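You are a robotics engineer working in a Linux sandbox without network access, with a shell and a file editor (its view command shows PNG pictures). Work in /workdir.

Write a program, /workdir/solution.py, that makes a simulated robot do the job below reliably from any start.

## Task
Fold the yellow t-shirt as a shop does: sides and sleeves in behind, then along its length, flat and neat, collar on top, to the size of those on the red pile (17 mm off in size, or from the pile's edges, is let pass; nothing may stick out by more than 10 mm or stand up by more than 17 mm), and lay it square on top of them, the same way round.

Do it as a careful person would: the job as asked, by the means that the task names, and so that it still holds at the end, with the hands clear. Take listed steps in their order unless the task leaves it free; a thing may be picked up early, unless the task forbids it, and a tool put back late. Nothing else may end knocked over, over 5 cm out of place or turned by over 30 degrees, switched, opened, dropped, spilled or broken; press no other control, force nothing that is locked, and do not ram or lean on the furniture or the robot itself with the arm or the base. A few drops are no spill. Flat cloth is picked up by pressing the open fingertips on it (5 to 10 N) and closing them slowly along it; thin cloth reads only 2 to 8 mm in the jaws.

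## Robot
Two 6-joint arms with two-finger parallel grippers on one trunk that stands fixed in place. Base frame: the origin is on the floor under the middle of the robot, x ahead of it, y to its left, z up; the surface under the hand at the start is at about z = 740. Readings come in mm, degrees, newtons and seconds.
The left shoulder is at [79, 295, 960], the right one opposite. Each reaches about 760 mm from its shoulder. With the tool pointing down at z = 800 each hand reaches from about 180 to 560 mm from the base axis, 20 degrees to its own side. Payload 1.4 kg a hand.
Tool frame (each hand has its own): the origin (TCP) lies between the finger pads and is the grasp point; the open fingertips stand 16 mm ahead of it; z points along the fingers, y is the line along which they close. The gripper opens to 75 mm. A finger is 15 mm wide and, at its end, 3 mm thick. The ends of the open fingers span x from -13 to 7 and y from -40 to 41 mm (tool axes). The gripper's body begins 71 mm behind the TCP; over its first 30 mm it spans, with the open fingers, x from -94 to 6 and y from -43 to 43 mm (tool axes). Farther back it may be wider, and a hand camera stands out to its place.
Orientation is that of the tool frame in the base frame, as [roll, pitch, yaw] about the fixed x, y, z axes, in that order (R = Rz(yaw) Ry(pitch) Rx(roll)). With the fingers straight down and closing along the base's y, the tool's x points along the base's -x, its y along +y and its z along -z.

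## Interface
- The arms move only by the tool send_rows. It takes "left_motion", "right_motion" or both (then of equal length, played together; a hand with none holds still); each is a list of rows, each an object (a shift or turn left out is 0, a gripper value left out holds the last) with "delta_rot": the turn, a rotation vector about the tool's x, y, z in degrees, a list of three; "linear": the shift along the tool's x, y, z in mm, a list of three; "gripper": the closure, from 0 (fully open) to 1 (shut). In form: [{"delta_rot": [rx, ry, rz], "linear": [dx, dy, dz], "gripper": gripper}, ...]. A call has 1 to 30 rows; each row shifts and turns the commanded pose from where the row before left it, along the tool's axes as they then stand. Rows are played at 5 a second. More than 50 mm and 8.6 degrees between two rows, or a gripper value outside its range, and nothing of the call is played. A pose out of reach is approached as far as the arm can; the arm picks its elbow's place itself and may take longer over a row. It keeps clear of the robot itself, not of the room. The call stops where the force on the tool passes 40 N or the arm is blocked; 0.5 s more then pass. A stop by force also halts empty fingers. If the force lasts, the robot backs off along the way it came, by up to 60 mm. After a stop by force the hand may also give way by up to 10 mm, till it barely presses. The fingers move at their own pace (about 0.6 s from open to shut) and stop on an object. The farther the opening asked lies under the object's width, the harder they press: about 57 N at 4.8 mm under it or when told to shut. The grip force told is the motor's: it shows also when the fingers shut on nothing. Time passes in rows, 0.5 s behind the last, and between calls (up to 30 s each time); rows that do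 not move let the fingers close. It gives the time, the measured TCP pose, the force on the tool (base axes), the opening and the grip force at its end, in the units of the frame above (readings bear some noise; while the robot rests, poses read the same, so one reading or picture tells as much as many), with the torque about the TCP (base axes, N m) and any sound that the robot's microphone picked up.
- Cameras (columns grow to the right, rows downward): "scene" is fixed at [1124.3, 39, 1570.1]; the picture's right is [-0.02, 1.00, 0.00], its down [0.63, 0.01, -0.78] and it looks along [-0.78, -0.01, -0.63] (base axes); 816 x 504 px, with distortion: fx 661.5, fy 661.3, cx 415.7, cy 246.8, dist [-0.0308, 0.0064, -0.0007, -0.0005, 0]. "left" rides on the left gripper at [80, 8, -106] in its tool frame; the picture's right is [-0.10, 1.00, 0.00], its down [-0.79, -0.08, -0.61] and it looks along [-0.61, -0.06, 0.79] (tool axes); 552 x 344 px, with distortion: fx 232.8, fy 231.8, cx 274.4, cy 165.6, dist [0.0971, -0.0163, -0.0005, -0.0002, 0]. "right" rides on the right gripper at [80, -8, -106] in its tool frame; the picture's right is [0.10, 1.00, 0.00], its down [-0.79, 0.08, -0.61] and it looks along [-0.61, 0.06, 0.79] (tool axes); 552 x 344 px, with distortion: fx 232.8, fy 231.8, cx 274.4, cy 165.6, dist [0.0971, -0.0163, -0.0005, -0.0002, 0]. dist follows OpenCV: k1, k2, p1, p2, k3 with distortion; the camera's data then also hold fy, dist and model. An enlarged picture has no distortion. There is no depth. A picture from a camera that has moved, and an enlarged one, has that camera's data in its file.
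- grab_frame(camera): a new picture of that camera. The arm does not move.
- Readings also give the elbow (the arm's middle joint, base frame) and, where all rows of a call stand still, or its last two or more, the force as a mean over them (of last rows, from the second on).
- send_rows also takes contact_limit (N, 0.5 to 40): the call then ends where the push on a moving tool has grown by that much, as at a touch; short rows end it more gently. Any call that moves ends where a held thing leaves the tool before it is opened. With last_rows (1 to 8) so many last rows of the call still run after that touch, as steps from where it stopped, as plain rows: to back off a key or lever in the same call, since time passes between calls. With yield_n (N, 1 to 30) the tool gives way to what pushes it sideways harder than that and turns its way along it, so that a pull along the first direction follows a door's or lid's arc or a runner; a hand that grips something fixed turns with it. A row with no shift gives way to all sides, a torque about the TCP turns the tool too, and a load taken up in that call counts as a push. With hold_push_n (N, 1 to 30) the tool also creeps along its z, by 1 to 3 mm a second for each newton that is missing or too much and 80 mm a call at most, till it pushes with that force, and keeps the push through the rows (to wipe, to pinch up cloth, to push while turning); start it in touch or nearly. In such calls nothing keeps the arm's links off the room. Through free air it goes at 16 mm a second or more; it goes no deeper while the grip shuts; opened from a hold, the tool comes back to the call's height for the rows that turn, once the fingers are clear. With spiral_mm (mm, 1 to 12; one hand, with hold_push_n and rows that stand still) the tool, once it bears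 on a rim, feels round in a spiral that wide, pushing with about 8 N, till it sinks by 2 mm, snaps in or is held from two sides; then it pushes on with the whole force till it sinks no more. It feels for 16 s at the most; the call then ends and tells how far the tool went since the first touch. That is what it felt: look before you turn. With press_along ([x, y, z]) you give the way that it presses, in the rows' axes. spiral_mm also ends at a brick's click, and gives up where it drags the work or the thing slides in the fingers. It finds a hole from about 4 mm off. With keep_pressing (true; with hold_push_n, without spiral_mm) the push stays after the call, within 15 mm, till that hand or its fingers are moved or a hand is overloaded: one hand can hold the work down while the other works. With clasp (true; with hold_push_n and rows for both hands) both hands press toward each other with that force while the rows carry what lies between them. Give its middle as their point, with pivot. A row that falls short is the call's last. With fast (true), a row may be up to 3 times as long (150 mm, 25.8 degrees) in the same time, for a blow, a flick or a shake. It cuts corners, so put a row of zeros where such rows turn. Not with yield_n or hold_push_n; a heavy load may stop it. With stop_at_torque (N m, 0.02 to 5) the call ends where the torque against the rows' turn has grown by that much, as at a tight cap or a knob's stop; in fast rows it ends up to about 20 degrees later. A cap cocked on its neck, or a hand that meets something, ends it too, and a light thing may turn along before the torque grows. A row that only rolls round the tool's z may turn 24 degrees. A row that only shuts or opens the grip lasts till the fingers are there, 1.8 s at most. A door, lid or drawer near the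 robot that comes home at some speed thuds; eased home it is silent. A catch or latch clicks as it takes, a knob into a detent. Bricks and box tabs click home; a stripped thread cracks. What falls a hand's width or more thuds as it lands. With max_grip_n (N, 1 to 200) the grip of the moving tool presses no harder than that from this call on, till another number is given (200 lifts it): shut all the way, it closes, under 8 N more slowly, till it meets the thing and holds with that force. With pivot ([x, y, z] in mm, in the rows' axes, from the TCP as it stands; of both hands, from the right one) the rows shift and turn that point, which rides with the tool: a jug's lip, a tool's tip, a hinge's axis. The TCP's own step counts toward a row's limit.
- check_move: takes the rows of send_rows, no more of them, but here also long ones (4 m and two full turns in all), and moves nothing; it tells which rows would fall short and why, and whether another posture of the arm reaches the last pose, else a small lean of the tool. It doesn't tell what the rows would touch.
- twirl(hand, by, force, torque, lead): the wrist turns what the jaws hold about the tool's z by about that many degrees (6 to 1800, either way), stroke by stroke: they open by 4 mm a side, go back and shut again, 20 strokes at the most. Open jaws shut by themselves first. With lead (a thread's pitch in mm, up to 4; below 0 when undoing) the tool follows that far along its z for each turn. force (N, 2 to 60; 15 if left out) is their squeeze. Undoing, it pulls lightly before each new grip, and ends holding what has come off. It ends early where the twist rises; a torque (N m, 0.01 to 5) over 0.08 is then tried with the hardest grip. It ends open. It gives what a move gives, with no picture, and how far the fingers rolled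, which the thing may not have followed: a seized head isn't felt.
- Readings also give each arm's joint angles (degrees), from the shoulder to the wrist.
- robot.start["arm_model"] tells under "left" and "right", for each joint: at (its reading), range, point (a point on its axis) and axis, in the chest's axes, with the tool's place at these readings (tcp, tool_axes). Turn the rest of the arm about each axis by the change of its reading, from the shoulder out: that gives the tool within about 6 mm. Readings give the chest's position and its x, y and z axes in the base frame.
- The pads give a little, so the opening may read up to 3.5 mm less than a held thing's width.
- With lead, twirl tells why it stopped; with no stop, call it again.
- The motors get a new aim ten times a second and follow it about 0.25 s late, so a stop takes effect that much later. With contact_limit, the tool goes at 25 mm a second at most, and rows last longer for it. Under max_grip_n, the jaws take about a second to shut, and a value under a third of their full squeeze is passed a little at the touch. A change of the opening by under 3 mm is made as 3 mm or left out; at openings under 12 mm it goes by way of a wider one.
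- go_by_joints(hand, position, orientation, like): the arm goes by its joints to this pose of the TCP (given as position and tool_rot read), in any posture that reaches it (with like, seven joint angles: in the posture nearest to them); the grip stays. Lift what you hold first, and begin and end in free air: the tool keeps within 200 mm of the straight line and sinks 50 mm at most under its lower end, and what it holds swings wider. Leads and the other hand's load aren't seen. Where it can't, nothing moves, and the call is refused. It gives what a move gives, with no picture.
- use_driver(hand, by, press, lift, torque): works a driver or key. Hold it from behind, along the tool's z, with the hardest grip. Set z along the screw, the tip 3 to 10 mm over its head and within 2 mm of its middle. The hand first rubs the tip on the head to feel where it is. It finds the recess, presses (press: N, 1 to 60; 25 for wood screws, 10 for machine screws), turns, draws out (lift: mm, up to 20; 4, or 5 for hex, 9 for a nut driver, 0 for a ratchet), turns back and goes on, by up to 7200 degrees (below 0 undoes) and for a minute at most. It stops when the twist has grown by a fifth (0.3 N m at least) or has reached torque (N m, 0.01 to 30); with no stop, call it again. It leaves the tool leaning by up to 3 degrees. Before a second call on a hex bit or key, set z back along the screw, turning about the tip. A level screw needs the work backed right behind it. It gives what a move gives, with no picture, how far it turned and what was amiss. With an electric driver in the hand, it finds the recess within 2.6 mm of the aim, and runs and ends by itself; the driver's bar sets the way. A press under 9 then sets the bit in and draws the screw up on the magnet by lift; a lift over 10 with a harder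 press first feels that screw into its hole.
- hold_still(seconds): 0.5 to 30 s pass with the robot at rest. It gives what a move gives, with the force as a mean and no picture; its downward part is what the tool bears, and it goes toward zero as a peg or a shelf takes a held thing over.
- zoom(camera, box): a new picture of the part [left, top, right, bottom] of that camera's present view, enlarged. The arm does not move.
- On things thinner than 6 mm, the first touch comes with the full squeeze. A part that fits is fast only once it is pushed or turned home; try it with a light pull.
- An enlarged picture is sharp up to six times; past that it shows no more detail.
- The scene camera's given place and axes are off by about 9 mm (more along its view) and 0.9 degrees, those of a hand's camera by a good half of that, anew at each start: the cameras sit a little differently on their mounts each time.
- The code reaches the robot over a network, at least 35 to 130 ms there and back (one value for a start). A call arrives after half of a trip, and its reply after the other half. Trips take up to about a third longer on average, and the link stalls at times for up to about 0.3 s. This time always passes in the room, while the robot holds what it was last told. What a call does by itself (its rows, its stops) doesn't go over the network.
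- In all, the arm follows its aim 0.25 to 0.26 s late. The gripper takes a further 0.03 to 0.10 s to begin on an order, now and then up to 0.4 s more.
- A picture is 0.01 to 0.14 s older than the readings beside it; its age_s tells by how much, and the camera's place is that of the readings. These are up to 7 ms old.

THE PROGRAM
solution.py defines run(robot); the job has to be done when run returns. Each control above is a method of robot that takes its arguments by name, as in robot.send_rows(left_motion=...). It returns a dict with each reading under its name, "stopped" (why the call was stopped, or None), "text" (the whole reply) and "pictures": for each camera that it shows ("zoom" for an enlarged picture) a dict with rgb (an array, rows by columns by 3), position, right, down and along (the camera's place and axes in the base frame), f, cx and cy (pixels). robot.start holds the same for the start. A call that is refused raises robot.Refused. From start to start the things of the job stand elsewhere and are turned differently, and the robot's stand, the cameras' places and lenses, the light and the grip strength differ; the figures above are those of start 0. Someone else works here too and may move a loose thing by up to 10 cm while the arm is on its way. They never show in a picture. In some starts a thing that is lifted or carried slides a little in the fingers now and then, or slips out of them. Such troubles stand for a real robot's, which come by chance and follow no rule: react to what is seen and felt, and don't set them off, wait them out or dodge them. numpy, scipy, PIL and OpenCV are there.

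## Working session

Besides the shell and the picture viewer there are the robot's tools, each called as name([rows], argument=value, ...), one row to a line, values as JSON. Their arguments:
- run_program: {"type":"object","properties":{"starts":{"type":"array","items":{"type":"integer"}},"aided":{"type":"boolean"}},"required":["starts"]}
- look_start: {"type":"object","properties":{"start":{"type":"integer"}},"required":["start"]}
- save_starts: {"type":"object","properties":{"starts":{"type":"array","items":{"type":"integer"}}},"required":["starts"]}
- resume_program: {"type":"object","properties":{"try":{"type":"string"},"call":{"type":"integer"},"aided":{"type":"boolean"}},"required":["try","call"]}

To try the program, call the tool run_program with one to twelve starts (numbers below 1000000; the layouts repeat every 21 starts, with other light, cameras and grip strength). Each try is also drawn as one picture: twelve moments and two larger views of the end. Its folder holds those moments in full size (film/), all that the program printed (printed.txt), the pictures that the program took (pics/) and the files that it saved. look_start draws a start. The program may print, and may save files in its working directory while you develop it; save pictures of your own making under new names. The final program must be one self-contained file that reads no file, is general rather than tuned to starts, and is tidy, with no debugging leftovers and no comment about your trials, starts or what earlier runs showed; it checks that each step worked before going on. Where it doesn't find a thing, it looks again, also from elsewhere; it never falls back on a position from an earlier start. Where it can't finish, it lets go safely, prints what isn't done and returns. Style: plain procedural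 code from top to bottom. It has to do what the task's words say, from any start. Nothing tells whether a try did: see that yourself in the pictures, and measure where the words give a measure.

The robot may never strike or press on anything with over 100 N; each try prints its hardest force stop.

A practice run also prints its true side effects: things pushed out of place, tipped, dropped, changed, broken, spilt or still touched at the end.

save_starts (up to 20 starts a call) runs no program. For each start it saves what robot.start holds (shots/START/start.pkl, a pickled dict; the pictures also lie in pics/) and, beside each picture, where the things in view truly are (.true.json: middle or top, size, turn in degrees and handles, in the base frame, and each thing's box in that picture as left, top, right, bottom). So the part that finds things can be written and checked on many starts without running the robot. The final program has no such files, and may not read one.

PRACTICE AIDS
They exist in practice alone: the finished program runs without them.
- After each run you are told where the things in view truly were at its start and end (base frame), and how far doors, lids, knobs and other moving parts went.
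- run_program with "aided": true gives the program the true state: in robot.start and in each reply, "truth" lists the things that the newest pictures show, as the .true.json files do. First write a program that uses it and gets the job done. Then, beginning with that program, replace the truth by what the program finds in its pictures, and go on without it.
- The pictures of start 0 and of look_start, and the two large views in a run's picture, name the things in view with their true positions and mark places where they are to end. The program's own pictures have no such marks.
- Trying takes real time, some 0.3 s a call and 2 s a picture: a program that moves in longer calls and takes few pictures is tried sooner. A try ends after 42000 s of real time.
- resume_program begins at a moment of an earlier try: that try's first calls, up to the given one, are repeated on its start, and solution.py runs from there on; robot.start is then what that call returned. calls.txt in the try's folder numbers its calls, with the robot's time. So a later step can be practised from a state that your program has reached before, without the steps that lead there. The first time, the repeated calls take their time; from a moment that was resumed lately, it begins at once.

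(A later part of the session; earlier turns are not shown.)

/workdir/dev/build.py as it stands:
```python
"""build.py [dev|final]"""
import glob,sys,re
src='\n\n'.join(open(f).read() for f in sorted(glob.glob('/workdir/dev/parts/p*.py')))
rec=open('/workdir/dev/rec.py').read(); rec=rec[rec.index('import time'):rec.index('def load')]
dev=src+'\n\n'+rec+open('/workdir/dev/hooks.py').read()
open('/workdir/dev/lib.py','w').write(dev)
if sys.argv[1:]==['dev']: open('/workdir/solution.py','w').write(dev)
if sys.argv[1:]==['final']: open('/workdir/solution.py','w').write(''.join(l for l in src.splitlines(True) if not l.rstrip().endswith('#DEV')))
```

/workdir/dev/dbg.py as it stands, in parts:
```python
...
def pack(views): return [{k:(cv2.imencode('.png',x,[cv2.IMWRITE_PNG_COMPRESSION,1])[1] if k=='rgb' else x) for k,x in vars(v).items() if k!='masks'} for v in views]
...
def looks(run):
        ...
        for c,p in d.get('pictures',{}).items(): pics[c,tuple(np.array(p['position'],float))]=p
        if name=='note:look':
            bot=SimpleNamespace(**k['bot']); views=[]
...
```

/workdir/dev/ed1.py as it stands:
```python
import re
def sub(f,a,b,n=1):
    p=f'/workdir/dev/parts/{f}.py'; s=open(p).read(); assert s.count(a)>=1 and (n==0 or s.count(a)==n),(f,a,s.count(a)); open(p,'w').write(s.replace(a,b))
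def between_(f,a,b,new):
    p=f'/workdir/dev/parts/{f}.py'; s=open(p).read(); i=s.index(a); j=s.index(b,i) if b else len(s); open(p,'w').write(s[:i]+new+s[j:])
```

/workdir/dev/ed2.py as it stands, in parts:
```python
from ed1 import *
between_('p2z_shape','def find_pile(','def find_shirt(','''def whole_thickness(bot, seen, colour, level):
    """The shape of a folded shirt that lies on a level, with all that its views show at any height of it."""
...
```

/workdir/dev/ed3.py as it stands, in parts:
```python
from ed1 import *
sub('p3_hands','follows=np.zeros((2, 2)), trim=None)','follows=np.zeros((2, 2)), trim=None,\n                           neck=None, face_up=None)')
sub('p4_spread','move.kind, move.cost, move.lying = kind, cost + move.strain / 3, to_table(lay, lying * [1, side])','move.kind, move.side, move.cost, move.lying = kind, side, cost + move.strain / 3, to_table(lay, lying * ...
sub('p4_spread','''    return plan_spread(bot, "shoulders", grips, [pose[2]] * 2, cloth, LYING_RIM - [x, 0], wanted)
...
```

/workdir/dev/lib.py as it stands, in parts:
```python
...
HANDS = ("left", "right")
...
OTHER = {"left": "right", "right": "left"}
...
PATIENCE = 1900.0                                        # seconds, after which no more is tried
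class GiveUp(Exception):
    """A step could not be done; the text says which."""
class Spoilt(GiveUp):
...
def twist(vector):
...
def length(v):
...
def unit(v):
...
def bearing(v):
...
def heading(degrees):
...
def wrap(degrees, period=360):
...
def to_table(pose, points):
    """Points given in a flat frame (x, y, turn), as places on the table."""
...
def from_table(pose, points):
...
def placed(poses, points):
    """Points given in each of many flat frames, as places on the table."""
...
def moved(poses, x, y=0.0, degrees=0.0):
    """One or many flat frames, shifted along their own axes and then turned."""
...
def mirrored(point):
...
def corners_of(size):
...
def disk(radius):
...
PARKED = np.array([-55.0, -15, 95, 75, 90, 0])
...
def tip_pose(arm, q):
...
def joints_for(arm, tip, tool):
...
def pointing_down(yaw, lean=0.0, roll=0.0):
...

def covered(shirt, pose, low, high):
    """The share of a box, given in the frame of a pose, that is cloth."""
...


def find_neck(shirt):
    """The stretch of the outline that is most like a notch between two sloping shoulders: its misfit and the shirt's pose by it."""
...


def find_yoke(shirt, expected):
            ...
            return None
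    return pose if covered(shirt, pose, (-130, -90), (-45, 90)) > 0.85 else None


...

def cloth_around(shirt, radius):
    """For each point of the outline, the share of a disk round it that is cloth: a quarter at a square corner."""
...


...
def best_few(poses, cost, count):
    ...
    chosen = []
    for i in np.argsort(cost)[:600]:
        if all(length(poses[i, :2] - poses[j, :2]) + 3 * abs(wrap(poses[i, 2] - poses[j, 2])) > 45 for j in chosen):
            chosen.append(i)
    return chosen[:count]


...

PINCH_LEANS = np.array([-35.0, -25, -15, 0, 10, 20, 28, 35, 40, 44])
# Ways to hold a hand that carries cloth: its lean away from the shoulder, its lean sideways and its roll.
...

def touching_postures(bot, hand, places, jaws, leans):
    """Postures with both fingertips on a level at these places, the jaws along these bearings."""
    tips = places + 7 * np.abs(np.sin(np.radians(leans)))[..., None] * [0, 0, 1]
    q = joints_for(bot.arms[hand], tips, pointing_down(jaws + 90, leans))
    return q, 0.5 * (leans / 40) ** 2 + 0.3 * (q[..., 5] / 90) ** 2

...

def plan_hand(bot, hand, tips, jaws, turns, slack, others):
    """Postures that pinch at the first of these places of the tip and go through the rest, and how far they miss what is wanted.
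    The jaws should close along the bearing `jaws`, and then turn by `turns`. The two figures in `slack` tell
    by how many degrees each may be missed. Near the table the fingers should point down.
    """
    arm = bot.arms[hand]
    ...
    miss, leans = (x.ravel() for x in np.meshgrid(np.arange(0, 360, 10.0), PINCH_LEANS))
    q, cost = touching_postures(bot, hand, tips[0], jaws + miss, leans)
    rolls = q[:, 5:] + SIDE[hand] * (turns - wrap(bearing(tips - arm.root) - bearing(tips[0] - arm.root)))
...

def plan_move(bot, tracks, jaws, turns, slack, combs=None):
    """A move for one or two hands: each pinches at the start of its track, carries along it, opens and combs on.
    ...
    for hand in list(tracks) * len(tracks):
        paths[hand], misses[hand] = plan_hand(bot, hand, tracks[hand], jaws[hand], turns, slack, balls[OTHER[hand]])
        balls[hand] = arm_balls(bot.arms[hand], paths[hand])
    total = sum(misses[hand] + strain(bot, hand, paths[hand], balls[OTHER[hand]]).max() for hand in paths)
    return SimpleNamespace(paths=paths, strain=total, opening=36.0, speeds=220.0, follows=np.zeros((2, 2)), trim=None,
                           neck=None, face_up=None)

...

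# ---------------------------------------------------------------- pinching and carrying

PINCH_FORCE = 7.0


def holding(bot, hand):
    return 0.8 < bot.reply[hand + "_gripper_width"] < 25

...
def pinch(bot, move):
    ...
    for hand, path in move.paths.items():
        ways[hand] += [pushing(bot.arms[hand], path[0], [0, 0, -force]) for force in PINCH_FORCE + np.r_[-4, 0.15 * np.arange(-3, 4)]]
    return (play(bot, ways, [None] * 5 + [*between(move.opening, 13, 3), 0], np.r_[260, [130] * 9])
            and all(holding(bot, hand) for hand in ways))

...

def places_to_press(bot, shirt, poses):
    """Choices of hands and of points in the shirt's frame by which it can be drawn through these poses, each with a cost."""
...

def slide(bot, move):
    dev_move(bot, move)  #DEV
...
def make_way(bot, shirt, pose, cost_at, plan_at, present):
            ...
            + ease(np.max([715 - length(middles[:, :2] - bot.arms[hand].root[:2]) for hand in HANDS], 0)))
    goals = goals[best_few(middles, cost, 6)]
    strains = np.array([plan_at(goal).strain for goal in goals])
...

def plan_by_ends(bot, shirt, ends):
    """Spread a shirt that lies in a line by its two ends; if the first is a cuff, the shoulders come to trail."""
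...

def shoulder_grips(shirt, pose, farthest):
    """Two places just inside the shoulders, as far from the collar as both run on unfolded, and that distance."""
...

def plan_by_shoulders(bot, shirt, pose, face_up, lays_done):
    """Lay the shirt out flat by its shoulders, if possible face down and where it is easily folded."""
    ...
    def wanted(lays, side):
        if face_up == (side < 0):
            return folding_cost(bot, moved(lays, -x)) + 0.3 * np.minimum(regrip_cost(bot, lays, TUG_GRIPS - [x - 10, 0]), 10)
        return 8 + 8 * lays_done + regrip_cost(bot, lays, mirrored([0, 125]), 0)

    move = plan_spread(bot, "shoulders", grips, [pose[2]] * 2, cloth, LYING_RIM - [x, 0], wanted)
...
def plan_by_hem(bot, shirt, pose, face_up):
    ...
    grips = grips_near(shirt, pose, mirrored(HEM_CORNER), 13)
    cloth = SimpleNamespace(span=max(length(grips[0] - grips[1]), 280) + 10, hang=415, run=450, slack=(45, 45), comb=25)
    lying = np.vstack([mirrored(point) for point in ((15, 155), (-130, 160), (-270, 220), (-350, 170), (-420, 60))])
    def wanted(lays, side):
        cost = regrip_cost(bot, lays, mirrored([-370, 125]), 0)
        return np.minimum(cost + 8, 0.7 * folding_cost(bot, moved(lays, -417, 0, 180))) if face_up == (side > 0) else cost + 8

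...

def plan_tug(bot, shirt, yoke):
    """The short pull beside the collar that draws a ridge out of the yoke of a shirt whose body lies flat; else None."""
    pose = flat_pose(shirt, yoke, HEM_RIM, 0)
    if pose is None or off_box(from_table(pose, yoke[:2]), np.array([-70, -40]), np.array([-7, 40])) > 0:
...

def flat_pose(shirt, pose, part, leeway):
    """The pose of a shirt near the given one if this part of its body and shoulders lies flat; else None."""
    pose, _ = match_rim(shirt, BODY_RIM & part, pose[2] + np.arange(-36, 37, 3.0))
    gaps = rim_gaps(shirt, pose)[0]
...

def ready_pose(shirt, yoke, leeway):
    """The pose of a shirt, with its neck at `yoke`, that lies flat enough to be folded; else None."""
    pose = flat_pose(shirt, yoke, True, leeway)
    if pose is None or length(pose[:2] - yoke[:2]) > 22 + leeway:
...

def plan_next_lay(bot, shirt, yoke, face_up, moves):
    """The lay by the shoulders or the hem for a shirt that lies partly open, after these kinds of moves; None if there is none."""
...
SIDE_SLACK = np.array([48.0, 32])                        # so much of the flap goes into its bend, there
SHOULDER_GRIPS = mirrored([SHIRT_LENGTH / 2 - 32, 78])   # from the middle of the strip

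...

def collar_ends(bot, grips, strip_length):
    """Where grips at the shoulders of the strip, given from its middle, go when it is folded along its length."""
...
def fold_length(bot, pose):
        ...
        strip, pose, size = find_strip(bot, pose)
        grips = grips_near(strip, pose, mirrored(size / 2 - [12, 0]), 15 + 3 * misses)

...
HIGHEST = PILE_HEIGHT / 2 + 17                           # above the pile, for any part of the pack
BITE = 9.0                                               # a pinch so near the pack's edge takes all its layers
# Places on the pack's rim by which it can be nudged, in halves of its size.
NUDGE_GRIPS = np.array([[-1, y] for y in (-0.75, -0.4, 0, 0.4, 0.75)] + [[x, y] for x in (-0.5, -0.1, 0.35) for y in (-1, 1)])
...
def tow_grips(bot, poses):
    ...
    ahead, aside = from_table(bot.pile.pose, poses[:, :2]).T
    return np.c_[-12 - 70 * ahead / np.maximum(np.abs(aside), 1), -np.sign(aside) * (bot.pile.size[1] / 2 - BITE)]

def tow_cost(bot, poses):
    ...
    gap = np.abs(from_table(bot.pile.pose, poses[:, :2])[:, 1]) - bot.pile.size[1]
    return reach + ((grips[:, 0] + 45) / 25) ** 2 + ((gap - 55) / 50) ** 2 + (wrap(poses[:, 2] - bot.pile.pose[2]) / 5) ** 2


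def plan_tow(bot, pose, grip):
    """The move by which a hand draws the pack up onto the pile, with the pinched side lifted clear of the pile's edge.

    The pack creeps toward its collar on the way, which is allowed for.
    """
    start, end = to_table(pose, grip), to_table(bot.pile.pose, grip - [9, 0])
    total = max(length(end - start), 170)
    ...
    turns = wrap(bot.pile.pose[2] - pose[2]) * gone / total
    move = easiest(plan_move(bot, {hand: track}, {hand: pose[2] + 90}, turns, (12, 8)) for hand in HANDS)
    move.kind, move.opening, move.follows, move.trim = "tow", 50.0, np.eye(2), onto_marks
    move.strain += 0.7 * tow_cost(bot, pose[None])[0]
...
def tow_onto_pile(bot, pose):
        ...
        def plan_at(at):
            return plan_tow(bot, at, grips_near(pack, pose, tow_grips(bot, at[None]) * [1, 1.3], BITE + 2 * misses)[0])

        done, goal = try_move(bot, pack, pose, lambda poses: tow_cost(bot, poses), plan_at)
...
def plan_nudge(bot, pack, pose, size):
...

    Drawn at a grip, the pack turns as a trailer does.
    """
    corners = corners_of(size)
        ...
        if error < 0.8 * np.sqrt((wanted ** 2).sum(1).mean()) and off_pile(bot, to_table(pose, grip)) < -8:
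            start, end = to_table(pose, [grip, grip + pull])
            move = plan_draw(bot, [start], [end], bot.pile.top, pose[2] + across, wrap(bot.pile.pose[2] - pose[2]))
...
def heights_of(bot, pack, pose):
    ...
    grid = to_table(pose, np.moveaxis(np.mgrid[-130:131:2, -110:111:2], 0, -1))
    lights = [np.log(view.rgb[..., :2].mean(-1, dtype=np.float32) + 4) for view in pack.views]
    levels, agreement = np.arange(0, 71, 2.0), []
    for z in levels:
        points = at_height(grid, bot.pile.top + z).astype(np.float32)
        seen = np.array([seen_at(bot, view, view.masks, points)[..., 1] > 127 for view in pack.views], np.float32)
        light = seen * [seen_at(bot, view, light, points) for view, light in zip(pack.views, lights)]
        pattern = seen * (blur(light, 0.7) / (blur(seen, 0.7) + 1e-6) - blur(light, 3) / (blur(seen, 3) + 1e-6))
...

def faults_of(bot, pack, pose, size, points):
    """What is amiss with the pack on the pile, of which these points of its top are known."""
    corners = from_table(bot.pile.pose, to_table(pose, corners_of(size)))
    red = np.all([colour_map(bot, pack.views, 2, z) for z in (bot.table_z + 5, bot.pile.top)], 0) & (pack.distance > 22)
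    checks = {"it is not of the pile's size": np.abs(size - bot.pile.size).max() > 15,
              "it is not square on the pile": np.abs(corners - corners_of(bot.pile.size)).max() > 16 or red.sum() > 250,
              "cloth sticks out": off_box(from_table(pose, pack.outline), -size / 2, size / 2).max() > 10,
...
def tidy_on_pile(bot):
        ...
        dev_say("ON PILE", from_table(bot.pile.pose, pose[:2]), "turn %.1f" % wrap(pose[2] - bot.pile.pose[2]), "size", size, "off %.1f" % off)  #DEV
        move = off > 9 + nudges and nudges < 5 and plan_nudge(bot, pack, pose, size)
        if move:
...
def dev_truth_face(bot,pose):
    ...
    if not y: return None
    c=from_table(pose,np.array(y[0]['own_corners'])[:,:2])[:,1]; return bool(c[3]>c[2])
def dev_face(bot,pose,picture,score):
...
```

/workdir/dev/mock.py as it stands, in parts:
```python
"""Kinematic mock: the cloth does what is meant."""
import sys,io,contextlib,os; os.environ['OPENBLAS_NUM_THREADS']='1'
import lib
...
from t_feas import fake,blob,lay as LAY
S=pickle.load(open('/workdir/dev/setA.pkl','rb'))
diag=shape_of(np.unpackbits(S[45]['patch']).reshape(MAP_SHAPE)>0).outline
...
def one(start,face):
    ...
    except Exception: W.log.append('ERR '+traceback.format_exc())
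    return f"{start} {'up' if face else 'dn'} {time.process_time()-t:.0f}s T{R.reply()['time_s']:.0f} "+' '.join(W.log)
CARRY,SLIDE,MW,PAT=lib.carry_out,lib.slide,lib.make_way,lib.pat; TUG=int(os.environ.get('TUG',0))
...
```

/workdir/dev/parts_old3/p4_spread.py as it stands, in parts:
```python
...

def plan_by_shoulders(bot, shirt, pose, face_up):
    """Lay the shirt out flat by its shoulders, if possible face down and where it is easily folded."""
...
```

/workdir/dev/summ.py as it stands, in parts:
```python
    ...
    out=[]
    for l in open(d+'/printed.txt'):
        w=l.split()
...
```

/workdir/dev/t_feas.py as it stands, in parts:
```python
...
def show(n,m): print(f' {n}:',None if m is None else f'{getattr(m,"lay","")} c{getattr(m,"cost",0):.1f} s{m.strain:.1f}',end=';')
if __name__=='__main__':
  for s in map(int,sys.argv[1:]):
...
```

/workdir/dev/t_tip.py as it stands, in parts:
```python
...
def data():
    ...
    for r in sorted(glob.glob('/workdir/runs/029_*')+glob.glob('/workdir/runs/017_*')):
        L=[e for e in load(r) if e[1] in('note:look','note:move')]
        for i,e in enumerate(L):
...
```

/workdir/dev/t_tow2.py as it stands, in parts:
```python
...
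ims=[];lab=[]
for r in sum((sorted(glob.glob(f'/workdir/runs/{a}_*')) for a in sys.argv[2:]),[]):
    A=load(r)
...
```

```bash
cd /workdir/dev; cat > /tmp/e.py <<'E'
import sys; sys.path.insert(0,'/workdir/dev')
from ed1 import *
# ---- pinch with a tilt, force and least thickness
f='p3_hands'
sub(f,'''def touching_postures(bot, hand, places, jaws, leans):
    """Postures with both fingertips on a level at these places, the jaws along these bearings."""
    tips = places + 7 * np.abs(np.sin(np.radians(leans)))[..., None] * [0, 0, 1]
    q = joints_for(bot.arms[hand], tips, pointing_down(jaws + 90, leans))
''','''def touching_postures(bot, hand, places, jaws, leans, tilt=(0, 0, 0)):
    """Postures with both fingertips on a level at these places, the jaws along these bearings; or tilted from there by a rotation vector."""
    tips = places + 7 * np.abs(np.sin(np.radians(leans)))[..., None] * [0, 0, 1]
    q = joints_for(bot.arms[hand], tips, twist(tilt) @ pointing_down(jaws + 90, leans))
''')
sub(f,"def plan_hand(bot, hand, tips, jaws, turns, slack, others):","def plan_hand(bot, hand, tips, jaws, turns, slack, dip, others):")
sub(f,'''    by how many degrees each may be missed. Near the table the fingers should point down.
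''','''    by how many degrees each may be missed. At the pinch the jaws dip toward that bearing by `dip` degrees.
    Near the table the fingers should point down.
''')
sub(f,"q, cost = touching_postures(bot, hand, tips[0], jaws + miss, leans)","q, cost = touching_postures(bot, hand, tips[0], jaws + miss, leans, np.r_[dip * heading(jaws + 90), 0])")
sub(f,"def plan_move(bot, tracks, jaws, turns, slack, combs=None):","def plan_move(bot, tracks, jaws, turns, slack, combs=None, dip=0.0):")
sub(f,"turns, slack, balls[OTHER[hand]])","turns, slack, dip, balls[OTHER[hand]])")
sub(f,'''    return SimpleNamespace(paths=paths, strain=total, opening=36.0, speeds=220.0, follows=np.zeros((2, 2)), trim=None,
                           neck=None, face_up=None)''','''    return SimpleNamespace(paths=paths, strain=total, opening=36.0, force=7.0, thinnest=THINNEST, speeds=220.0,
                           follows=np.zeros((2, 2)), trim=None, neck=None, face_up=None)''')
sub(f,'''PINCH_FORCE = 7.0


def holding(bot, hand):
    return 0.8 < bot''','''def holding(bot, hand, thinnest=THINNEST):
    return thinnest < bot''')
sub(f,"# ---------------------------------------------------------------- pinching and carrying\n\ndef","# ---------------------------------------------------------------- pinching and carrying\n\ndef")
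sub(f,"PINCH_LEANS = np.array(","THINNEST = 0.8                                           # the least opening at which the jaws hold cloth\nPINCH_LEANS = np.array(")
sub(f,"for force in PINCH_FORCE + np.r_","for force in move.force + np.r_")
sub(f,"and all(holding(bot, hand) for hand in ways))","and all(holding(bot, hand, move.thinnest) for hand in ways))")
# ---- slides
between_(f,'def places_to_press','def slide(bot','''def buckling(cloth, area, points, left, right, ways):
    """The risk that cloth buckles when it is slid by pairs of these points, with its own points going these ways.

    Cloth that lies ahead of a fingertip is pushed, and an end that hangs beyond both of them is bent.
    """
    arms = cloth - points[:, None]
    pushed = np.maximum((arms * ways).sum(-1), 0) ** 2
    pushed = np.sqrt(np.where(length(arms)[left] < length(arms)[right], pushed[left], pushed[right]).mean(1))
    moments = (arms[..., 0] * ways[:, 1] - arms[..., 1] * ways[:, 0]) * 6 * np.ptp(cloth[:, 0]) ** 2 / area
    front, back = (np.abs((moments * (end * arms[..., 0] > 0)).mean(1)) for end in (1, -1))
    bent = np.where(points[left, 0] > points[right, 0], np.maximum(front[left], back[right]), np.maximum(back[left], front[right]))
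    return 4 * ((pushed / 60) ** 6 + (bent / 600) ** 2) * min(area / 105000, 1) ** 4


def places_to_press(bot, shirt, poses):
    """Choices of hands and of points in the shirt's frame by which it can be drawn through these poses, each with a cost."""
    cloth = from_table(poses[0], shirt.points[::223])
    if np.ptp(cloth, axis=0).max() < 300:
        middle = to_table(poses[-1], cloth.mean(0))
        return [((hand,), from_table(poses[-1], [middle + offset * unit(bot.arms[hand].root[:2] - middle)]), offset / 20)
                for offset in (0, 40) for hand in HANDS]
    points = np.mgrid[-450:450:22, -264:265:22].reshape(2, -1).T.astype(float)
    points = points[map_value(shirt.distance, to_table(poses[0], points)) < -46]
    tracks = np.moveaxis(placed(poses, points), 1, 0)
    left, right = (x.ravel() for x in np.indices((len(points),) * 2))
    cost = (180 / (length(points[left] - points[right]) + 1)) ** 4
    cost += 3 * (ease(pinching_room(bot, "left", tracks) - 15)[left] + ease(pinching_room(bot, "right", tracks) - 15)[right]
                 + ease(pair_room(bot, {"left": tracks[left], "right": tracks[right]}) - 15)) / len(poses)
    left, right, cost = (x[np.argsort(cost)[:1200]] for x in (left, right, cost))
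    way = length(to_table(poses[-1], cloth) - to_table(poses[0], cloth)).mean()
    for before, after in (poses[:2], poses[-2:]):
        ways = unit(from_table(before, to_table(after, cloth)) - cloth)
        cost += buckling(cloth, len(shirt.points) * CELL ** 2, points, left, right, ways) * min(way / 120, 1) / 2
    return [(HANDS, points[[left[i], right[i]]], cost[i]) for i in np.argsort(cost)[[0, 3, 9, 20]]]


def sketch_slide(bot, shirt, pose, goal, share):
    """The poses through which the shirt slides this share of the way to a goal, its middle going straight, and the places to press.

    It turns the way round that costs less; the cost comes first.
    """
    middle = from_table(pose, shirt.points.mean(0))
    first, swing = moved(pose, *middle), wrap(goal[2] - pose[2])
    sketches = [(np.inf, None, [])]
    for swing in [swing, swing - 360 * np.sign(swing)][:1 + (abs(swing) > 140)]:
        step = share * np.r_[to_table(goal, middle) - first[:2], swing]
        poses = moved(np.linspace(first, first + step, int(max(length(step[:2]) / 35, abs(step[2]) / 9, 2)) + 2), *-middle)
        rooms = lying_room(bot, placed(poses, from_table(pose, shirt.outline[::8]))).min(1)
        if rooms.min() > min(rooms[0], rooms[-1], 0) - 8:
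            choices = places_to_press(bot, shirt, poses)
            sketches.append((choices[0][2], poses, choices))
    return min(sketches, key=lambda sketch: sketch[0])


def plan_slide(bot, poses, choices):
    """The move that presses on the shirt by the best of these choices and slides it through these poses."""
    best = SimpleNamespace(cost=np.inf)
    for hands, points, extra in choices:
        tracks = np.moveaxis(placed(poses, points), 1, 0)
        for choice in itertools.product(*(sliding_postures(bot, hand, track, poses[:, 2]) for hand, track in zip(hands, tracks))):
            paths = {hand: q for hand, (_, q) in zip(hands, choice)}
            gap = room_between(*(arm_balls(bot.arms[hand], paths.get(hand, PARKED)) for hand in HANDS)).min()
            total = sum(cost for cost, _ in choice) + crowding(gap - 16)
            if total < 7 and total / 2 + extra < best.cost:
                best = SimpleNamespace(strain=total, cost=total / 2 + extra, paths=paths, goal=poses[-1])
        if best.cost < extra + 1.3:
            break
    return best


''')
between_(f,'    goals = goals[best_few(middles, cost, 6)]',None,'''    chosen = best_few(middles, cost, 30)
    goals, cost = goals[chosen], cost[chosen]
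    chosen = np.argsort(cost + np.minimum([sketch_slide(bot, shirt, pose, goal, 1)[0] for goal in goals], 12))[:7]
    strains = np.array([plan_at(goal).strain for goal in goals[chosen]])
    fit = (strains < max(EASY - 2, strains.min() + 1)) & (strains < max(EASY - 2, present - 4))
    goals, cost = goals[chosen][fit], (cost[chosen] + strains / 4)[fit]
    for share in (1, 0.7, 0.45, 0.25):
        moves = [plan_slide(bot, *sketch_slide(bot, shirt, pose, goal, share)[1:]) for goal in goals]
        totals = cost + [move.cost for move in moves]
        if np.isfinite(totals).any():
            dev_say("make way", pose, "->", goals[totals.argmin()], "share", share, "totals", totals)  #DEV
            slide(bot, moves[totals.argmin()])
            return moves[totals.argmin()].goal
    return None
''')
sub(f,'''    for i in np.argsort(cost)[:600]:
        if all(length(poses[i, :2] - poses[j, :2]) + 3 * abs(wrap(poses[i, 2] - poses[j, 2])) > 45 for j in chosen):
            chosen.append(i)
    return chosen[:count]''','''    for i in np.argsort(cost)[:100 * count]:
        if (length(poses[chosen, :2] - poses[i, :2]) + 3 * np.abs(wrap(poses[chosen, 2] - poses[i, 2])) > 45).all():
            chosen.append(i)
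    return chosen[:count]''')
# ---- length fold by the collar's corners
f='p5_fold'
sub(f,"SHOULDER_GRIPS = mirrored([SHIRT_LENGTH / 2 - 32, 78])   # from the middle of the strip","COLLAR_GRIPS = mirrored([SHIRT_LENGTH / 2 - 17, 64])     # from the middle of the strip")
sub(f,"SHOULDER_GRIPS","COLLAR_GRIPS",0)
sub(f,'''def collar_ends(bot''','''def collar_grips(strip, pose, inset):
    """Places just inside the strip's end beside the two corners of its collar, in its frame; so little of the end is left free to curl."""
    rim = from_table(pose, strip.outline)
    corners = np.array([rim[np.argmax(rim[:, 0] + 0.15 * side * rim[:, 1] - 1000 * (side * rim[:, 1] < 10))] for side in (1, -1)])
    corners[:, 1] = corners[:, 1].mean() + np.maximum(np.ptp(corners[:, 1]) / 2, 69) * np.array([1, -1])
    return grips_near(strip, pose, corners - [inset, 0], inset)


def collar_ends(bot''')
sub(f,"grips = grips_near(strip, pose, mirrored(size / 2 - [12, 0]), 15 + 3 * misses)","grips = collar_grips(strip, pose, 10 + 4 * misses)")
# ---- tow
f='p6_pile'
sub(f,"BITE = 9.0                                               # a pinch so near the pack's edge takes all its layers",
"""BITE = 9.0                                               # a pinch so near the pack's edge takes all its layers
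ALL_LAYERS = 4.4                                         # the least opening at which the jaws hold them all""")
sub(f,"-12 - 70 * ahead","-5 - 60 * ahead")
sub(f,"((grips[:, 0] + 45) / 25) ** 2","((grips[:, 0] + 40) / 20) ** 2")
sub(f,"def plan_tow(bot, pose, grip):","def plan_tow(bot, pose, grip, dip):")
sub(f,'''    The pack creeps toward its collar on the way, which is allowed for.
''','''    The outer finger dips to the table to get under the lowest layer. The pack creeps toward its collar, which is allowed for.
''')
sub(f,"grip - [9, 0])","grip - [4, 0])")
sub(f,"{hand: pose[2] + 90}, turns, (12, 8)) for hand","{hand: pose[2] + 90 * np.sign(grip[1])}, turns, (12, 8), dip=dip) for hand")
sub(f,'''move.kind, move.opening, move.follows, move.trim = "tow", 50.0, np.eye(2), onto_marks''','''move.kind, move.opening, move.force, move.follows, move.trim = "tow", 54.0, 9.0, np.eye(2), onto_marks''')
sub(f,'''            return plan_tow(bot, at, grips_near(pack, pose, tow_grips(bot, at[None]) * [1, 1.3], BITE + 2 * misses)[0])
''','''            grip = grips_near(pack, pose, tow_grips(bot, at[None]) * [1, 1.3], BITE + 4 + 3 * misses)[0]
            move = plan_tow(bot, at, grip, 13 + 4 * misses)
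            move.thinnest = max(ALL_LAYERS - 0.25 * misses ** 2, THINNEST)
            return move
''')
sub(f,'''    Drawn at a grip, the pack turns as a trailer does.
''','''    Drawn at a grip, the pack turns as a trailer does, once the slack is taken up.
''')
sub(f,"[grip, grip + pull])","[grip, grip + pull + 5 * unit(pull)])")
sub(f,'''    lights = [np.log(view.rgb[..., :2].mean(-1, dtype=np.float32) + 4) for view in pack.views]
''','''    places = np.array([view.told[0] for view in pack.views])
    views = [view for i, view in enumerate(pack.views) if (length(places[:i] - places[i]) > 60).all()]
    lights = [np.log(view.rgb[..., :2].mean(-1, dtype=np.float32) + 4) for view in views]
''')
sub(f,"> 127 for view in pack.views], np.float32)","> 127 for view in views], np.float32)")
sub(f,"zip(pack.views, lights)","zip(views, lights)")
sub(f,'''        move = off > 9 + nudges and nudges < 5 and plan_nudge(bot, pack, pose, size)''','''        move = off > 7 and off_corners(bot, pose, size) > 13 and nudges < 6 and plan_nudge(bot, pack, pose, size)''')
sub(f,'''def faults_of(bot''','''def off_corners(bot, pose, size):
    """How far the corners of a pack lie from those of the pile, at the most along or across it."""
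    return np.abs(from_table(bot.pile.pose, to_table(pose, corners_of(size))) - corners_of(bot.pile.size)).max()


def faults_of(bot''')
sub(f,"    corners = from_table(bot.pile.pose, to_table(pose, corners_of(size)))\n    red","    corners = from_table(bot.pile.pose, to_table(pose, corners_of(size)))  #DEV\n    red")
sub(f,"np.abs(corners - corners_of(bot.pile.size)).max() > 16","off_corners(bot, pose, size) > 16")
# ---- spreading
f='p4_spread'
between_(f,'def plan_by_ends','def shoulder_grips','''def plan_by_ends(bot, shirt, kind, ends, regrips):
    """Spread the shirt by two tips that lie far apart; it should then be easy to pinch at each pair of `regrips`."""
    grips, jaws = zip(*(grip_at_tip(shirt, end) for end in ends))
    cloth = SimpleNamespace(span=max(length(grips[0] - grips[1]) + 30, 450), hang=320, run=335, slack=(50, 70), comb=0)
    lying = np.vstack([mirrored(point) for point in ((10, 250), (-160, 200), (-310, 140))])

    def wanted(lays, side):
        return np.mean([np.minimum(regrip_cost(bot, lays, pair), 20) for pair in regrips], 0)

    return plan_spread(bot, kind, np.array(grips), jaws, cloth, lying, wanted)


def plan_from_line(bot, shirt, lay):
    """Spread a shirt that was laid in a line by its two ends; if one is a cuff, the shoulders come to trail."""
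    along = from_table(lay, shirt.outline)[:, 0]
    ends = [tip_near(shirt, shirt.outline[i], 25) for i in (along.argmax(), along.argmin())]
    regrips = [np.multiply(pair, [1, side]) for pair in ([[-175, 165], [-280, -90]], [[-15, 205], [-230, 40]]) for side in (1, -1)]
    return np.ptp(along) > 360 and plan_by_ends(bot, shirt, "ends", ends, regrips)


def plan_from_ends(bot, shirt, lay):
    """Spread a shirt that was laid by two ends anew, by the tip that trailed and by one of them.

    A notch between that tip and the nearer end is an armpit, so that the tip and the farther end are cuffs. Else it is the hem.
    """
    (x, y), blunt = from_table(lay, shirt.outline).T, 100 * cloth_around(shirt, 40)
    tips = [np.argmax(y + 0.3 * x - blunt), np.argmin(x + 1.5 * blunt), np.argmax(0.3 * x - y - blunt)]
    edges = [np.roll(shirt.outline, -first, 0)[:(last - first) % len(x) + 1] for first, last in zip(tips, tips[1:])]
    short, long = sorted(edges, key=lambda edge: length(edge[-1] - edge[0]))
    if from_table(np.r_[short[0], bearing(short[-1] - short[0])], short)[:, 1].mean() > 6:
        return plan_by_ends(bot, shirt, "cuffs", long[[0, -1]], [mirrored([-290, 130])])
    hem = hem_between(*short[[0, -1]])
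    return hem is not None and plan_by_hem(bot, shirt, hem, None)


''')
sub(f,"def plan_by_shoulders(bot, shirt, pose, face_up, lays_done):","def plan_by_shoulders(bot, shirt, pose, face_up):")
sub(f,'''        if face_up == (side < 0):
            return folding_cost(bot, moved(lays, -x)) + 0.3 * np.minimum(regrip_cost(bot, lays, TUG_GRIPS - [x - 10, 0]), 10)
        return 8 + 8 * lays_done + regrip_cost(bot, lays, mirrored([0, 125]), 0)
''','''        if face_up != (side < 0):
            return 20 + regrip_cost(bot, lays, mirrored([0, 125]), 0)
        if face_up:
            return regrip_cost(bot, lays, mirrored(HEM_CORNER - [x - 13, 30])) + 0.3 * np.minimum(folding_cost(bot, moved(lays, -x)), 20)
        return folding_cost(bot, moved(lays, -x)) + 0.3 * np.minimum(regrip_cost(bot, lays, TUG_GRIPS - [x - 10, 0]), 10)
''')
sub(f,"    cloth = SimpleNamespace(span=max(length(grips[0] - grips[1]), 280) + 10, hang=415,","    apart = length(grips[0] - grips[1])\n    cloth = SimpleNamespace(span=np.clip(290, apart + 10, apart + 70), hang=415,")
sub(f,"if face_up == (side > 0) else cost + 8","if face_up == (side > 0) else cost + (8 if face_up is None else 20)")
sub(f,"def plan_tug(bot, shirt, yoke):","def plan_tug(bot, shirt, yoke):")
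sub(f,"pose = flat_pose(shirt, yoke, HEM_RIM, 0)","pose = flat_pose(bot, shirt, yoke, HEM_RIM, 0)")
sub(f,'''def flat_pose(shirt, pose, part, leeway):
    """The pose of a shirt near the given one if this part of its body and shoulders lies flat; else None."""
''','''def flat_pose(bot, shirt, pose, part, leeway):
    """The pose of a shirt near the given one if this part of its body and shoulders lies flat, as far as it is on the table; else None."""
    part = part & ((table_room(bot, to_table(pose, SHIRT_RIM)) > 5) | HEM_RIM)
''')
sub(f,"def ready_pose(shirt, yoke, leeway):","def ready_pose(bot, shirt, yoke, leeway):")
sub(f,"flat_pose(shirt, yoke, True, leeway)","flat_pose(bot, shirt, yoke, True, leeway)")
sub('p5_fold',"flat_pose(shirt, pose,","flat_pose(bot, shirt, pose,")
between_(f,'def plan_next_lay',None,'''def plan_next_lay(bot, shirt, yoke, hem, face_up, moves):
    """The better of the lays by the shoulders and by the hem, after these kinds of moves; None if neither can be done."""
    lays = [yoke is not None and moves.count("shoulders") < 3 and plan_by_shoulders(bot, shirt, yoke, face_up),
            hem is not None and moves.count("hem") < 3 and plan_by_hem(bot, shirt, hem, face_up)]
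    return min(filter(None, lays), default=None,
               key=lambda lay: lay.cost + 3 * (lay.kind == "hem") + 8 * (moves[-1:] == [lay.kind] and not face_up))


def spread(bot):
    """Work on the shirt till it lies flat and face down; gives it and its pose."""
    shirt, last, moves = find_shirt(bot, None, 8), None, []
    while bot.reply["time_s"] < PATIENCE:
        move, kind = plan_off_pile(bot, shirt), last and last.kind
        if not move and len(shirt.points) * CELL ** 2 > 65000:
            yoke, hem, face_up = find_yoke(shirt, last and last.neck), find_hem(shirt), last and last.face_up
            if yoke is None and hem is not None and table_room(bot, hem[:2]) < 10 and has_chest(shirt, hem):
                yoke = hem
            if yoke is not None:
                face_up = shows_front(bot, shirt, yoke, bot.table_z + 3)
            if yoke is not None and not face_up:
                move = moves.count("tug") < 3 and moves[-2:] != ["tug"] * 2 and plan_tug(bot, shirt, yoke)
                pose = None if move else ready_pose(bot, shirt, yoke, 1.5 * max(len(moves) - 4, 0))
                if pose is not None:
                    return shirt, pose
            if hem is None and kind in ("shoulders", "cuffs"):
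                hem = trailing_hem(shirt, last.lay)
            move = move or plan_next_lay(bot, shirt, yoke, hem, face_up, moves)
        if not move and kind in ("line", "ends"):
            move = (plan_from_line if kind == "line" else plan_from_ends)(bot, shirt, last.lay)
        move = move or plan_line(bot, shirt, last)
        if not move:
            raise GiveUp("the shirt is not spread out: no hand can lift it")
        last = move if carry_out(bot, move) else None
        moves = [] if move.kind == "line" else moves + [move.kind]
        shirt = find_shirt(bot, move.lying if last else np.vstack([move.lying, shirt.outline[::20]]))
    raise GiveUp("the shirt is not spread out")
''')
f='p2z_shape'
between_(f,'def covered(','def find_neck','''def has_chest(shirt, pose):
    """Whether there is cloth where a shirt at this pose has its chest."""
    points = np.mgrid[-130:-45:10, -90:90:10].reshape(2, -1).T
    return (map_value(shirt.distance, to_table(pose, points)) < 0).mean() > 0.85


''')
sub(f,"covered(shirt, pose, (-130, -90), (-45, 90)) > 0.85","has_chest(shirt, pose)")
sub(f,'def cloth_around','''def hem_between(left, right):
    """The pose of a shirt with the corners of its hem at these places; None if they are too near or too far apart for that."""
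    if 190 < length(right - left) < 340:
        return moved(np.r_[(left + right) / 2, bearing(right - left) + 90], SHIRT_LENGTH)


def trailing_hem(shirt, lay):
    """The pose of a shirt that was laid with its collar ahead, by the two corners that trailed; None if there are no such."""
    (x, y), blunt = from_table(lay, shirt.outline).T, 100 * cloth_around(shirt, 40)
    corners = [np.argmin(x - 0.6 * side * y + blunt) for side in (1, -1)]
    return hem_between(*shirt.outline[corners]) if x[corners].max() < -200 else None


def cloth_around''')
E
python3 /tmp/e.py && python3 build.py >/dev/null && ./py mock.py 1d 2u 4d 5u 6d 8u 13d 11d 19d 20u 2>&1 | sed -E 's/![^ ]*//g' | cut -c1-330; grep -h "MOVE slide" /tmp/mock_{1_False,4_False,13_False,2_True}.txt | cut -c1-200
```

```text
1 dn 25s T132 line:0 ends:0 shoulders@-11:2 side@-11:1 SLIDE@33:1 side@33:2 SLIDE@154:2 length@-26:3 SLIDE@-19:1 tow(132,252,-0)@-17:0 pat@-17:0
2 up 22s T124 line:0 ends:1 shoulders@-15:1 side@-15:1 SLIDE@58:2 side@58:1 SLIDE@178:2 length@-2:1 tow(167,263,0)@-0:0 pat@-0:0
4 dn 22s T138 line:0 ends:1 shoulders@156:1 side@156:3 SLIDE@97:1 side@97:1 SLIDE@179:1 length@-1:3 SLIDE@14:1 tow(144,251,-0)@23:0 nudge@14:0 pat@14:0
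5 up 23s T139 line:0 ends:0 shoulders@160:4 side@160:3 SLIDE@100:1 side@100:1 SLIDE@175:1 length@-5:2 SLIDE@10:1 tow(143,247,0)@3:0 nudge@10:0 pat@10:0
6 dn 20s T121 line:0 ends:1 shoulders@163:0 side@163:4 SLIDE@-124:1 side@-124:0 SLIDE@-177:1 length@3:2 tow(230,257,0)@1:1 pat@1:0
8 up 24s T138 line:0 ends:1 shoulders@-26:1 side@-26:1 SLIDE@41:3 side@41:0 SLIDE@176:3 length@-4:3 SLIDE@19:0 tow(166,257,0)@21:0 nudge@19:0 pat@19:0
13 dn 34s T136 line:0 ends:1 shoulders@-145:4 side@-145:2 SLIDE@157:2 SLIDE@124:1 side@124:1 SLIDE@-169:1 length@11:8 SLIDE@-56:1 tow(130,254,-0)@-57:1 pat@-57:0
11 dn 22s T121 line:0 ends:1 shoulders@156:1 side@156:3 SLIDE@-135:2 side@-135:2 SLIDE@-180:1 length@0:6 SLIDE@45:0 tow(0,256,0)@47:4 pat@47:0
19 dn 34s T150 line:0 ends:1 shoulders@-145:5 side@-145:3 SLIDE@149:3 SLIDE@120:1 side@120:1 SLIDE@-165:2 length@15:11 SLIDE@-67:0 tow(138,258,0)@-72:0 nudge@-67:0 pat@-67:0
20 up 33s T145 line:1 ends:1 shoulders@-7:2 side@-7:1 SLIDE@69:2 side@69:1 SLIDE@152:1 SLIDE@174:1 SLIDE@-156:1 length@24:3 SLIDE@9:1 tow(152,252,0)@9:0 pat@9:0
MOVE slide strain 0.8 cost 1.3 [701.8 246.4  33.5] left [637.6 252.4 747. ]->[504.6 327.  744.9] jaws [ 79.5 123.5] lean [25.   7.5] right [407.   93.6 746.1]->[448.8  52.6 746.1] jaws [109.5 153.5] l
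MOVE slide strain 1.7 cost 1.3 [476.   82.1 153.5] left [631.  224.2 747.2]->[337.4 126.6 745.2] jaws [ 48.3 168.5] lean [27.5 10. ] right [391.8  67.4 744.6]->[593.3  -1.  748. ] jaws [ 33.3 153.5] l
MOVE slide strain 1.1 cost 0.5 [ 700.3 -180.2  341. ] right [587.3  26.5 748.3]->[ 697.9 -180.4  748.5] jaws [ 93.7 101. ] lean [37.5 40. ] 
MOVE slide strain 1.0 cost 1.4 [ 376.2  330.1 -263.5] left [410.8 240.1 744.6]->[450.4 262.  744.6] jaws [111.4  51.5] lean [5. 5.] right [588.6  42.5 748. ]->[368.5   9.2 744.6] jaws [126.4  66.5] le
MOVE slide strain 1.4 cost 1.9 [ 495.1   20.  -181. ] left [407.6 239.4 744.6]->[373.5  44.2 744.3] jaws [ 51.7 134. ] lean [5.  2.5] right [392.1  -6.  744.6]->[614.7  -4.1 748.3] jaws [ 51.7 134. ] 
MOVE slide strain 0.7 cost 0.4 [520.5 -19.8  14. ] left [619.4  20.  748. ]->[517.2 -17.7 747. ] jaws [59. 74.] lean [35. 25.] 
MOVE slide strain 2.3 cost 8.6 [ 344.6  -76.8 -203.5] left [ 488.2 -179.4  748.9]->[ 552.8 -119.5  748.7] jaws [79.7 21.5] lean [45.  42.5] right [ 498.1 -386.7  744.9]->[ 381.7 -237.   744.6] jaws [1
MOVE slide strain 0.8 cost 1.1 [ 472.4   21.3 -236. ] left [431.7 -66.9 746.1]->[551.4 -17.1 747.2] jaws [96.6 64. ] lean [17.5 27.5] right [ 630.2 -272.8  747. ]->[ 607.8 -297.5  746.7] jaws [96.6 64
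MOVE slide strain 1.2 cost 5.5 [ 496.1 -120.7 -168.5] left [549.4 -13.2 747. ]->[ 346.2 -106.3  744. ] jaws [ 64.  131.5] lean [25.  0.] right [ 611.8 -263.   746.7]->[ 600.9 -144.3  747.2] jaws [ 79.
MOVE slide strain 0.5 cost 0.3 [ 400.3 -480.4  -56. ] right [ 617.6 -101.   747.5]->[ 394.2 -480.   744.9] jaws [131.6  64. ] lean [30.   7.5] 
MOVE slide strain 1.5 cost 2.1 [627.9 362.2  58. ] left [667.1 299.9 747.5]->[415.  353.7 744.6] jaws [ 90.6 163. ] lean [30.  5.] right [404.7 163.  747.2]->[466.4  62.2 747. ] jaws [ 120.6 -167. ] l
MOVE slide strain 1.5 cost 1.9 [475.7   0.2 178. ] left [586.4 251.4 746.1]->[376.5  25.7 744.3] jaws [ 27.7 148. ] lean [17.5  2.5] right [419.7  70.4 744.9]->[616.8 -26.7 748.3] jaws [ 27.7 148. ] l
```

```bash
cd /workdir/dev; cat > t_next.py <<'E'
"""What the present spread() would do in recorded states."""
import os; os.environ['OPENBLAS_NUM_THREADS']='1'
from dbg import *
import lib,glob,io,contextlib,re
from t_feas import blob
from multiprocessing import Pool
class Stop(Exception): pass
def states(runs,prev,nxt):
    for r in sorted(p for a in runs for p in glob.glob(f'/workdir/runs/{a}_*')):
        L=[e for e in load(r) if e[1] in('note:look','note:move')]; lays=[np.array(m.split(),float) for m in re.findall(r'MOVE (?:line|ends|cuffs|shoulders|hem) strain \S+ cost \S+ \[([^]]*)\]',open(r+'/printed.txt').read())]; j=-1
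        for i,e in enumerate(L[:-1]):
            j+=e[1]=='note:move' and e[2]['kind'] in('line','ends','cuffs','shoulders','hem')
            if e[1]=='note:look' and e[2]['what'] in prev and L[i+1][2].get('kind') in nxt:
                yield os.path.basename(r).replace('_start',':')+f'#{e[0]}',{k:e[2][k] for k in('bot','outline','truth','what')},lays[j]
def one(a):
    name,k,lay=a; bot=SimpleNamespace(**k['bot'],reply={'time_s':0}); s=blob(k['outline']); y=[t for t in k['truth'] if 'yellow' in t['name']][0]; own=np.array(y['own_corners'])[:,:2]
    v=np.array(y['neck'][:2])-own[2:].mean(0); b=own[3]-own[2]; up=bool(v[0]*b[1]-v[1]*b[0]>0)
    last=SimpleNamespace(kind=k['what'],lay=lay,neck=moved(lay,50)[:2] if k['what']=='shoulders' else None,face_up=up if k['what']=='shoulders' else None)
    src=__import__('inspect').getsource(lib.spread).replace('find_shirt(bot, None, 8), None, []','S, LAST, [LAST.kind]').replace('last = move if carry_out(bot, move) else None','return move')
    G=dict(vars(lib),S=s,LAST=last,shows_front=lambda *a:up); exec(src,G); t=time.process_time()
    with contextlib.redirect_stdout(io.StringIO()): m=G['spread'](bot)
    if isinstance(m,tuple): return f'{name} READY'
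    g=[tip_pose(bot.arms[h],p[0])[0][:2] for h,p in m.paths.items()]
    return f"{name} {k['what']} {'U' if up else 'D'} -> {m.kind} cost {getattr(m,'cost',0):.0f} strain {m.strain:.0f} lay {getattr(m,'lay',[0,0,0])[2]:.0f} up {m.face_up} "+' '.join('%s%.0f'%('HHCC'[length(own-p).argmin()],length(own-p).min()) for p in g)+f' {time.process_time()-t:.0f}s'
if __name__=='__main__':
    with Pool(2) as p:
        for r in p.imap(one,list(states(*(a.split(',') for a in sys.argv[1:4])))): print(r,flush=True)
E
timeout 560 ./py t_next.py 029 ends,shoulders,hem line
```

```text
029:21#74 ends D -> cuffs cost 1 strain 1 lay 359 up None C54 C15 7s
029:21#360 ends U -> cuffs cost 1 strain 1 lay 359 up None C9 C14 7s
029:21#405 shoulders U -> line cost 0 strain 0 lay 82 up None C12 6s
029:22#112 shoulders D -> hem cost 5 strain 1 lay 176 up False H34 H11 8s
029:22#395 ends U -> hem cost 10 strain 3 lay 355 up None H55 H24 1s
029:22#422 ends D -> hem cost 10 strain 2 lay 355 up None H55 C27 2s
029:22#476 shoulders D -> hem cost 6 strain 2 lay 175 up False H14 H9 7s
029:26#177 ends U -> hem cost 10 strain 1 lay 2 up None H15 H25 2s
029:26#215 shoulders D -> hem cost 7 strain 3 lay 25 up False H28 H18 2s
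029:26#254 shoulders D -> hem cost 6 strain 3 lay 25 up False H11 H30 2s
029:26#311 hem U -> line cost 0 strain 0 lay 70 up None C9 6s
029:26#380 shoulders D -> hem cost 5 strain 1 lay 175 up False H5 H22 7s
029:29#91 ends D -> cuffs cost 1 strain 1 lay 356 up None C21 C15 7s
029:29#456 ends D -> line cost 0 strain 1 lay 94 up None C48 10s
029:29#486 ends U -> hem cost 12 strain 3 lay 349 up None H78 H52 2s
029:32#71 ends U -> cuffs cost 1 strain 2 lay 356 up None C9 C18 6s
029:34#95 ends U -> hem cost 11 strain 3 lay 16 up None C70 C10 1s
029:34#255 shoulders D -> shoulders cost 10 strain 1 lay 211 up False C122 C100 7s
029:34#282 ends D -> hem cost 11 strain 2 lay 16 up None H34 H14 1s
029:34#309 ends D -> line cost 0 strain 0 lay 76 up None H27 10s
029:34#475 shoulders D -> hem cost 6 strain 3 lay 211 up False H10 H20 2s
029:34#499 ends U -> cuffs cost 2 strain 2 lay 9 up None C20 C65 6s
029:36#71 ends D -> cuffs cost 2 strain 2 lay 354 up None C46 C15 1s
029:36#126 ends D -> cuffs cost 4 strain 2 lay 354 up None C15 C24 1s
029:36#336 ends U -> hem cost 12 strain 4 lay 348 up None H66 H25 1s
029:36#363 ends D -> cuffs cost 1 strain 1 lay 355 up None C17 C12 1s
029:36#419 shoulders D -> hem cost 7 strain 1 lay 175 up False H16 H12 7s
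029:36#452 ends U -> hem cost 12 strain 3 lay 348 up None H16 H11 2s
029:36#509 shoulders D -> hem cost 7 strain 1 lay 175 up False H9 H31 2s
029:38#83 ends U -> line cost 0 strain 0 lay 277 up None C19 5s
029:38#128 shoulders D -> hem cost 29 strain 2 lay 134 up False H7 H19 7s
029:38#154 ends U -> line cost 0 strain 0 lay 262 up None C17 5s
029:38#216 hem D -> line cost 0 strain 1 lay 89 up None H78 1s
029:38#243 ends U -> cuffs cost 22 strain 4 lay 344 up None C121 C19 1s
029:38#336 shoulders U -> hem cost 22 strain 4 lay 344 up False H16 H12 2s
029:38#378 ends D -> hem cost 54 strain 4 lay 149 up None H15 H2 4s
029:38#402 ends D -> line cost 0 strain 0 lay 262 up None H19 6s
029:39#71 ends D -> line cost 0 strain 0 lay 84 up None C15 6s
029:39#98 ends U -> cuffs cost 2 strain 2 lay 1 up None C18 C19 2s
029:39#166 shoulders D -> hem cost 7 strain 1 lay 174 up False H21 H15 2s
029:39#190 ends U -> line cost 0 strain 0 lay 84 up None H27 6s
029:39#214 ends U -> hem cost 15 strain 3 lay 354 up None H31 H33 2s
029:40#98 ends U -> hem cost 11 strain 2 lay 21 up None H17 H18 1s
029:40#122 ends D -> hem cost 11 strain 2 lay 21 up None H22 H17 1s
029:40#245 ends U -> line cost 0 strain 0 lay 81 up None C80 1s
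029:40#272 ends D -> cuffs cost 1 strain 1 lay 13 up None C19 C16 1s
029:40#522 ends U -> line cost 0 strain 0 lay 82 up None H18 5s
029:41#271 ends U -> hem cost 21 strain 3 lay 1 up None H18 H17 2s
029:41#328 READY
029:41#352 ends D -> line cost 0 strain 0 lay 76 up None C19 5s
029:41#394 READY
029:41#469 shoulders D -> hem cost 11 strain 1 lay 181 up False H36 H11 7s
029:51#79 ends U -> cuffs cost 1 strain 1 lay 353 up None C55 H20 1s
029:51#109 ends D -> hem cost 12 strain 2 lay 0 up None C154 C27 1s
029:51#471 ends U -> hem cost 10 strain 2 lay 0 up None H19 H18 6s
```

```bash
cd /workdir/dev; cat > t_cg.py <<'E'
from dbg import *
import glob,os
from t_feas import blob
ims=[];lab=[]
for r in sorted(glob.glob('/workdir/runs/029_*')):
    L=[e for e in load(r) if e[1] in('note:look','note:move','note:box','note:collar')]; n=r.split('start')[1]
    for i,e in enumerate(L):
        if e[1]=='note:move' and e[2]['kind']=='length':
            k=[x for x in L[:i] if x[1]=='note:look'][-1][2]; b=L[i-1][2]; s=blob(k['outline']); g=collar_grips(s,b['pose'],10)
            im=np.full((141,240,3),255,'u1'); P=lambda q:np.round(np.c_[120-q[:,1],240-q[:,0]]).astype('i4')
            cv2.polylines(im,[P(from_table(b['pose'],s.outline))],True,(0,0,0),1)
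            for q in P(g): cv2.line(im,(int(q[0]),int(q[1]-16)),(int(q[0]),int(q[1]+16)),(255,0,0),3)
            ims.append(im); lab.append(f"{n} {g[0,1]-g[1,1]:.0f} {b['size'][0]/2-g[:,0]}")
        if e[1]=='note:collar' and e[2]['after']=='pats':
            k=[x for x in L[:i] if x[1]=='note:look'][-1][2]; s=blob(k['outline']); pic=e[2]['picture'].astype('f4')
            grid=to_table(e[2]['pose'],np.moveaxis(np.mgrid[25:-116:-1,-90:91],0,-1))
            light=np.log(cv2.GaussianBlur(pic,(0,0),0.8)+4); seams=np.minimum(cv2.morphologyEx(light,cv2.MORPH_BLACKHAT,disk(4)),0.15)*(map_value(s.distance,grid)<-19)
            out=[]
            for D,M in (((45,90),15),((35,95),45)):
                depth,bend,middle,y=np.meshgrid(np.arange(*D,1.),np.arange(0.008,0.02,0.002),np.arange(-M,M+1,3),np.arange(-30,31,2))
                arcs=[ndimage.map_coordinates(seams,[25+depth-inner-t*bend*y**2,90+middle+y],order=1).mean(-1) for inner,t in((0,1),(13,1.25))]; a=np.minimum(*arcs); j=np.unravel_index(a.argmax(),a.shape)
                out.append('%.3f@%.0f,%.0f'%(a.max(),depth[j][0],middle[j][0]))
            im=np.clip(pic/np.median(pic)*150,0,255).astype('u1'); ims.append(np.pad(np.dstack([im]*3),((0,0),(29,30),(0,0)))); lab.append(n+' '+out[1]); print(n,out)
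sheet(ims,'/workdir/view/a.png',5,labels=lab)
E
./py t_cg.py
```

```text
21 ['0.023@57,-15', '0.041@62,-45']
22 ['0.038@66,-3', '0.050@58,-21']
29 ['0.076@70,12', '0.076@70,12']
32 ['0.048@54,-6', '0.048@54,-6']
32 ['0.033@54,15', '0.033@54,15']
39 ['0.068@56,-15', '0.087@57,-24']
51 ['0.028@61,-9', '0.063@62,-36']
```

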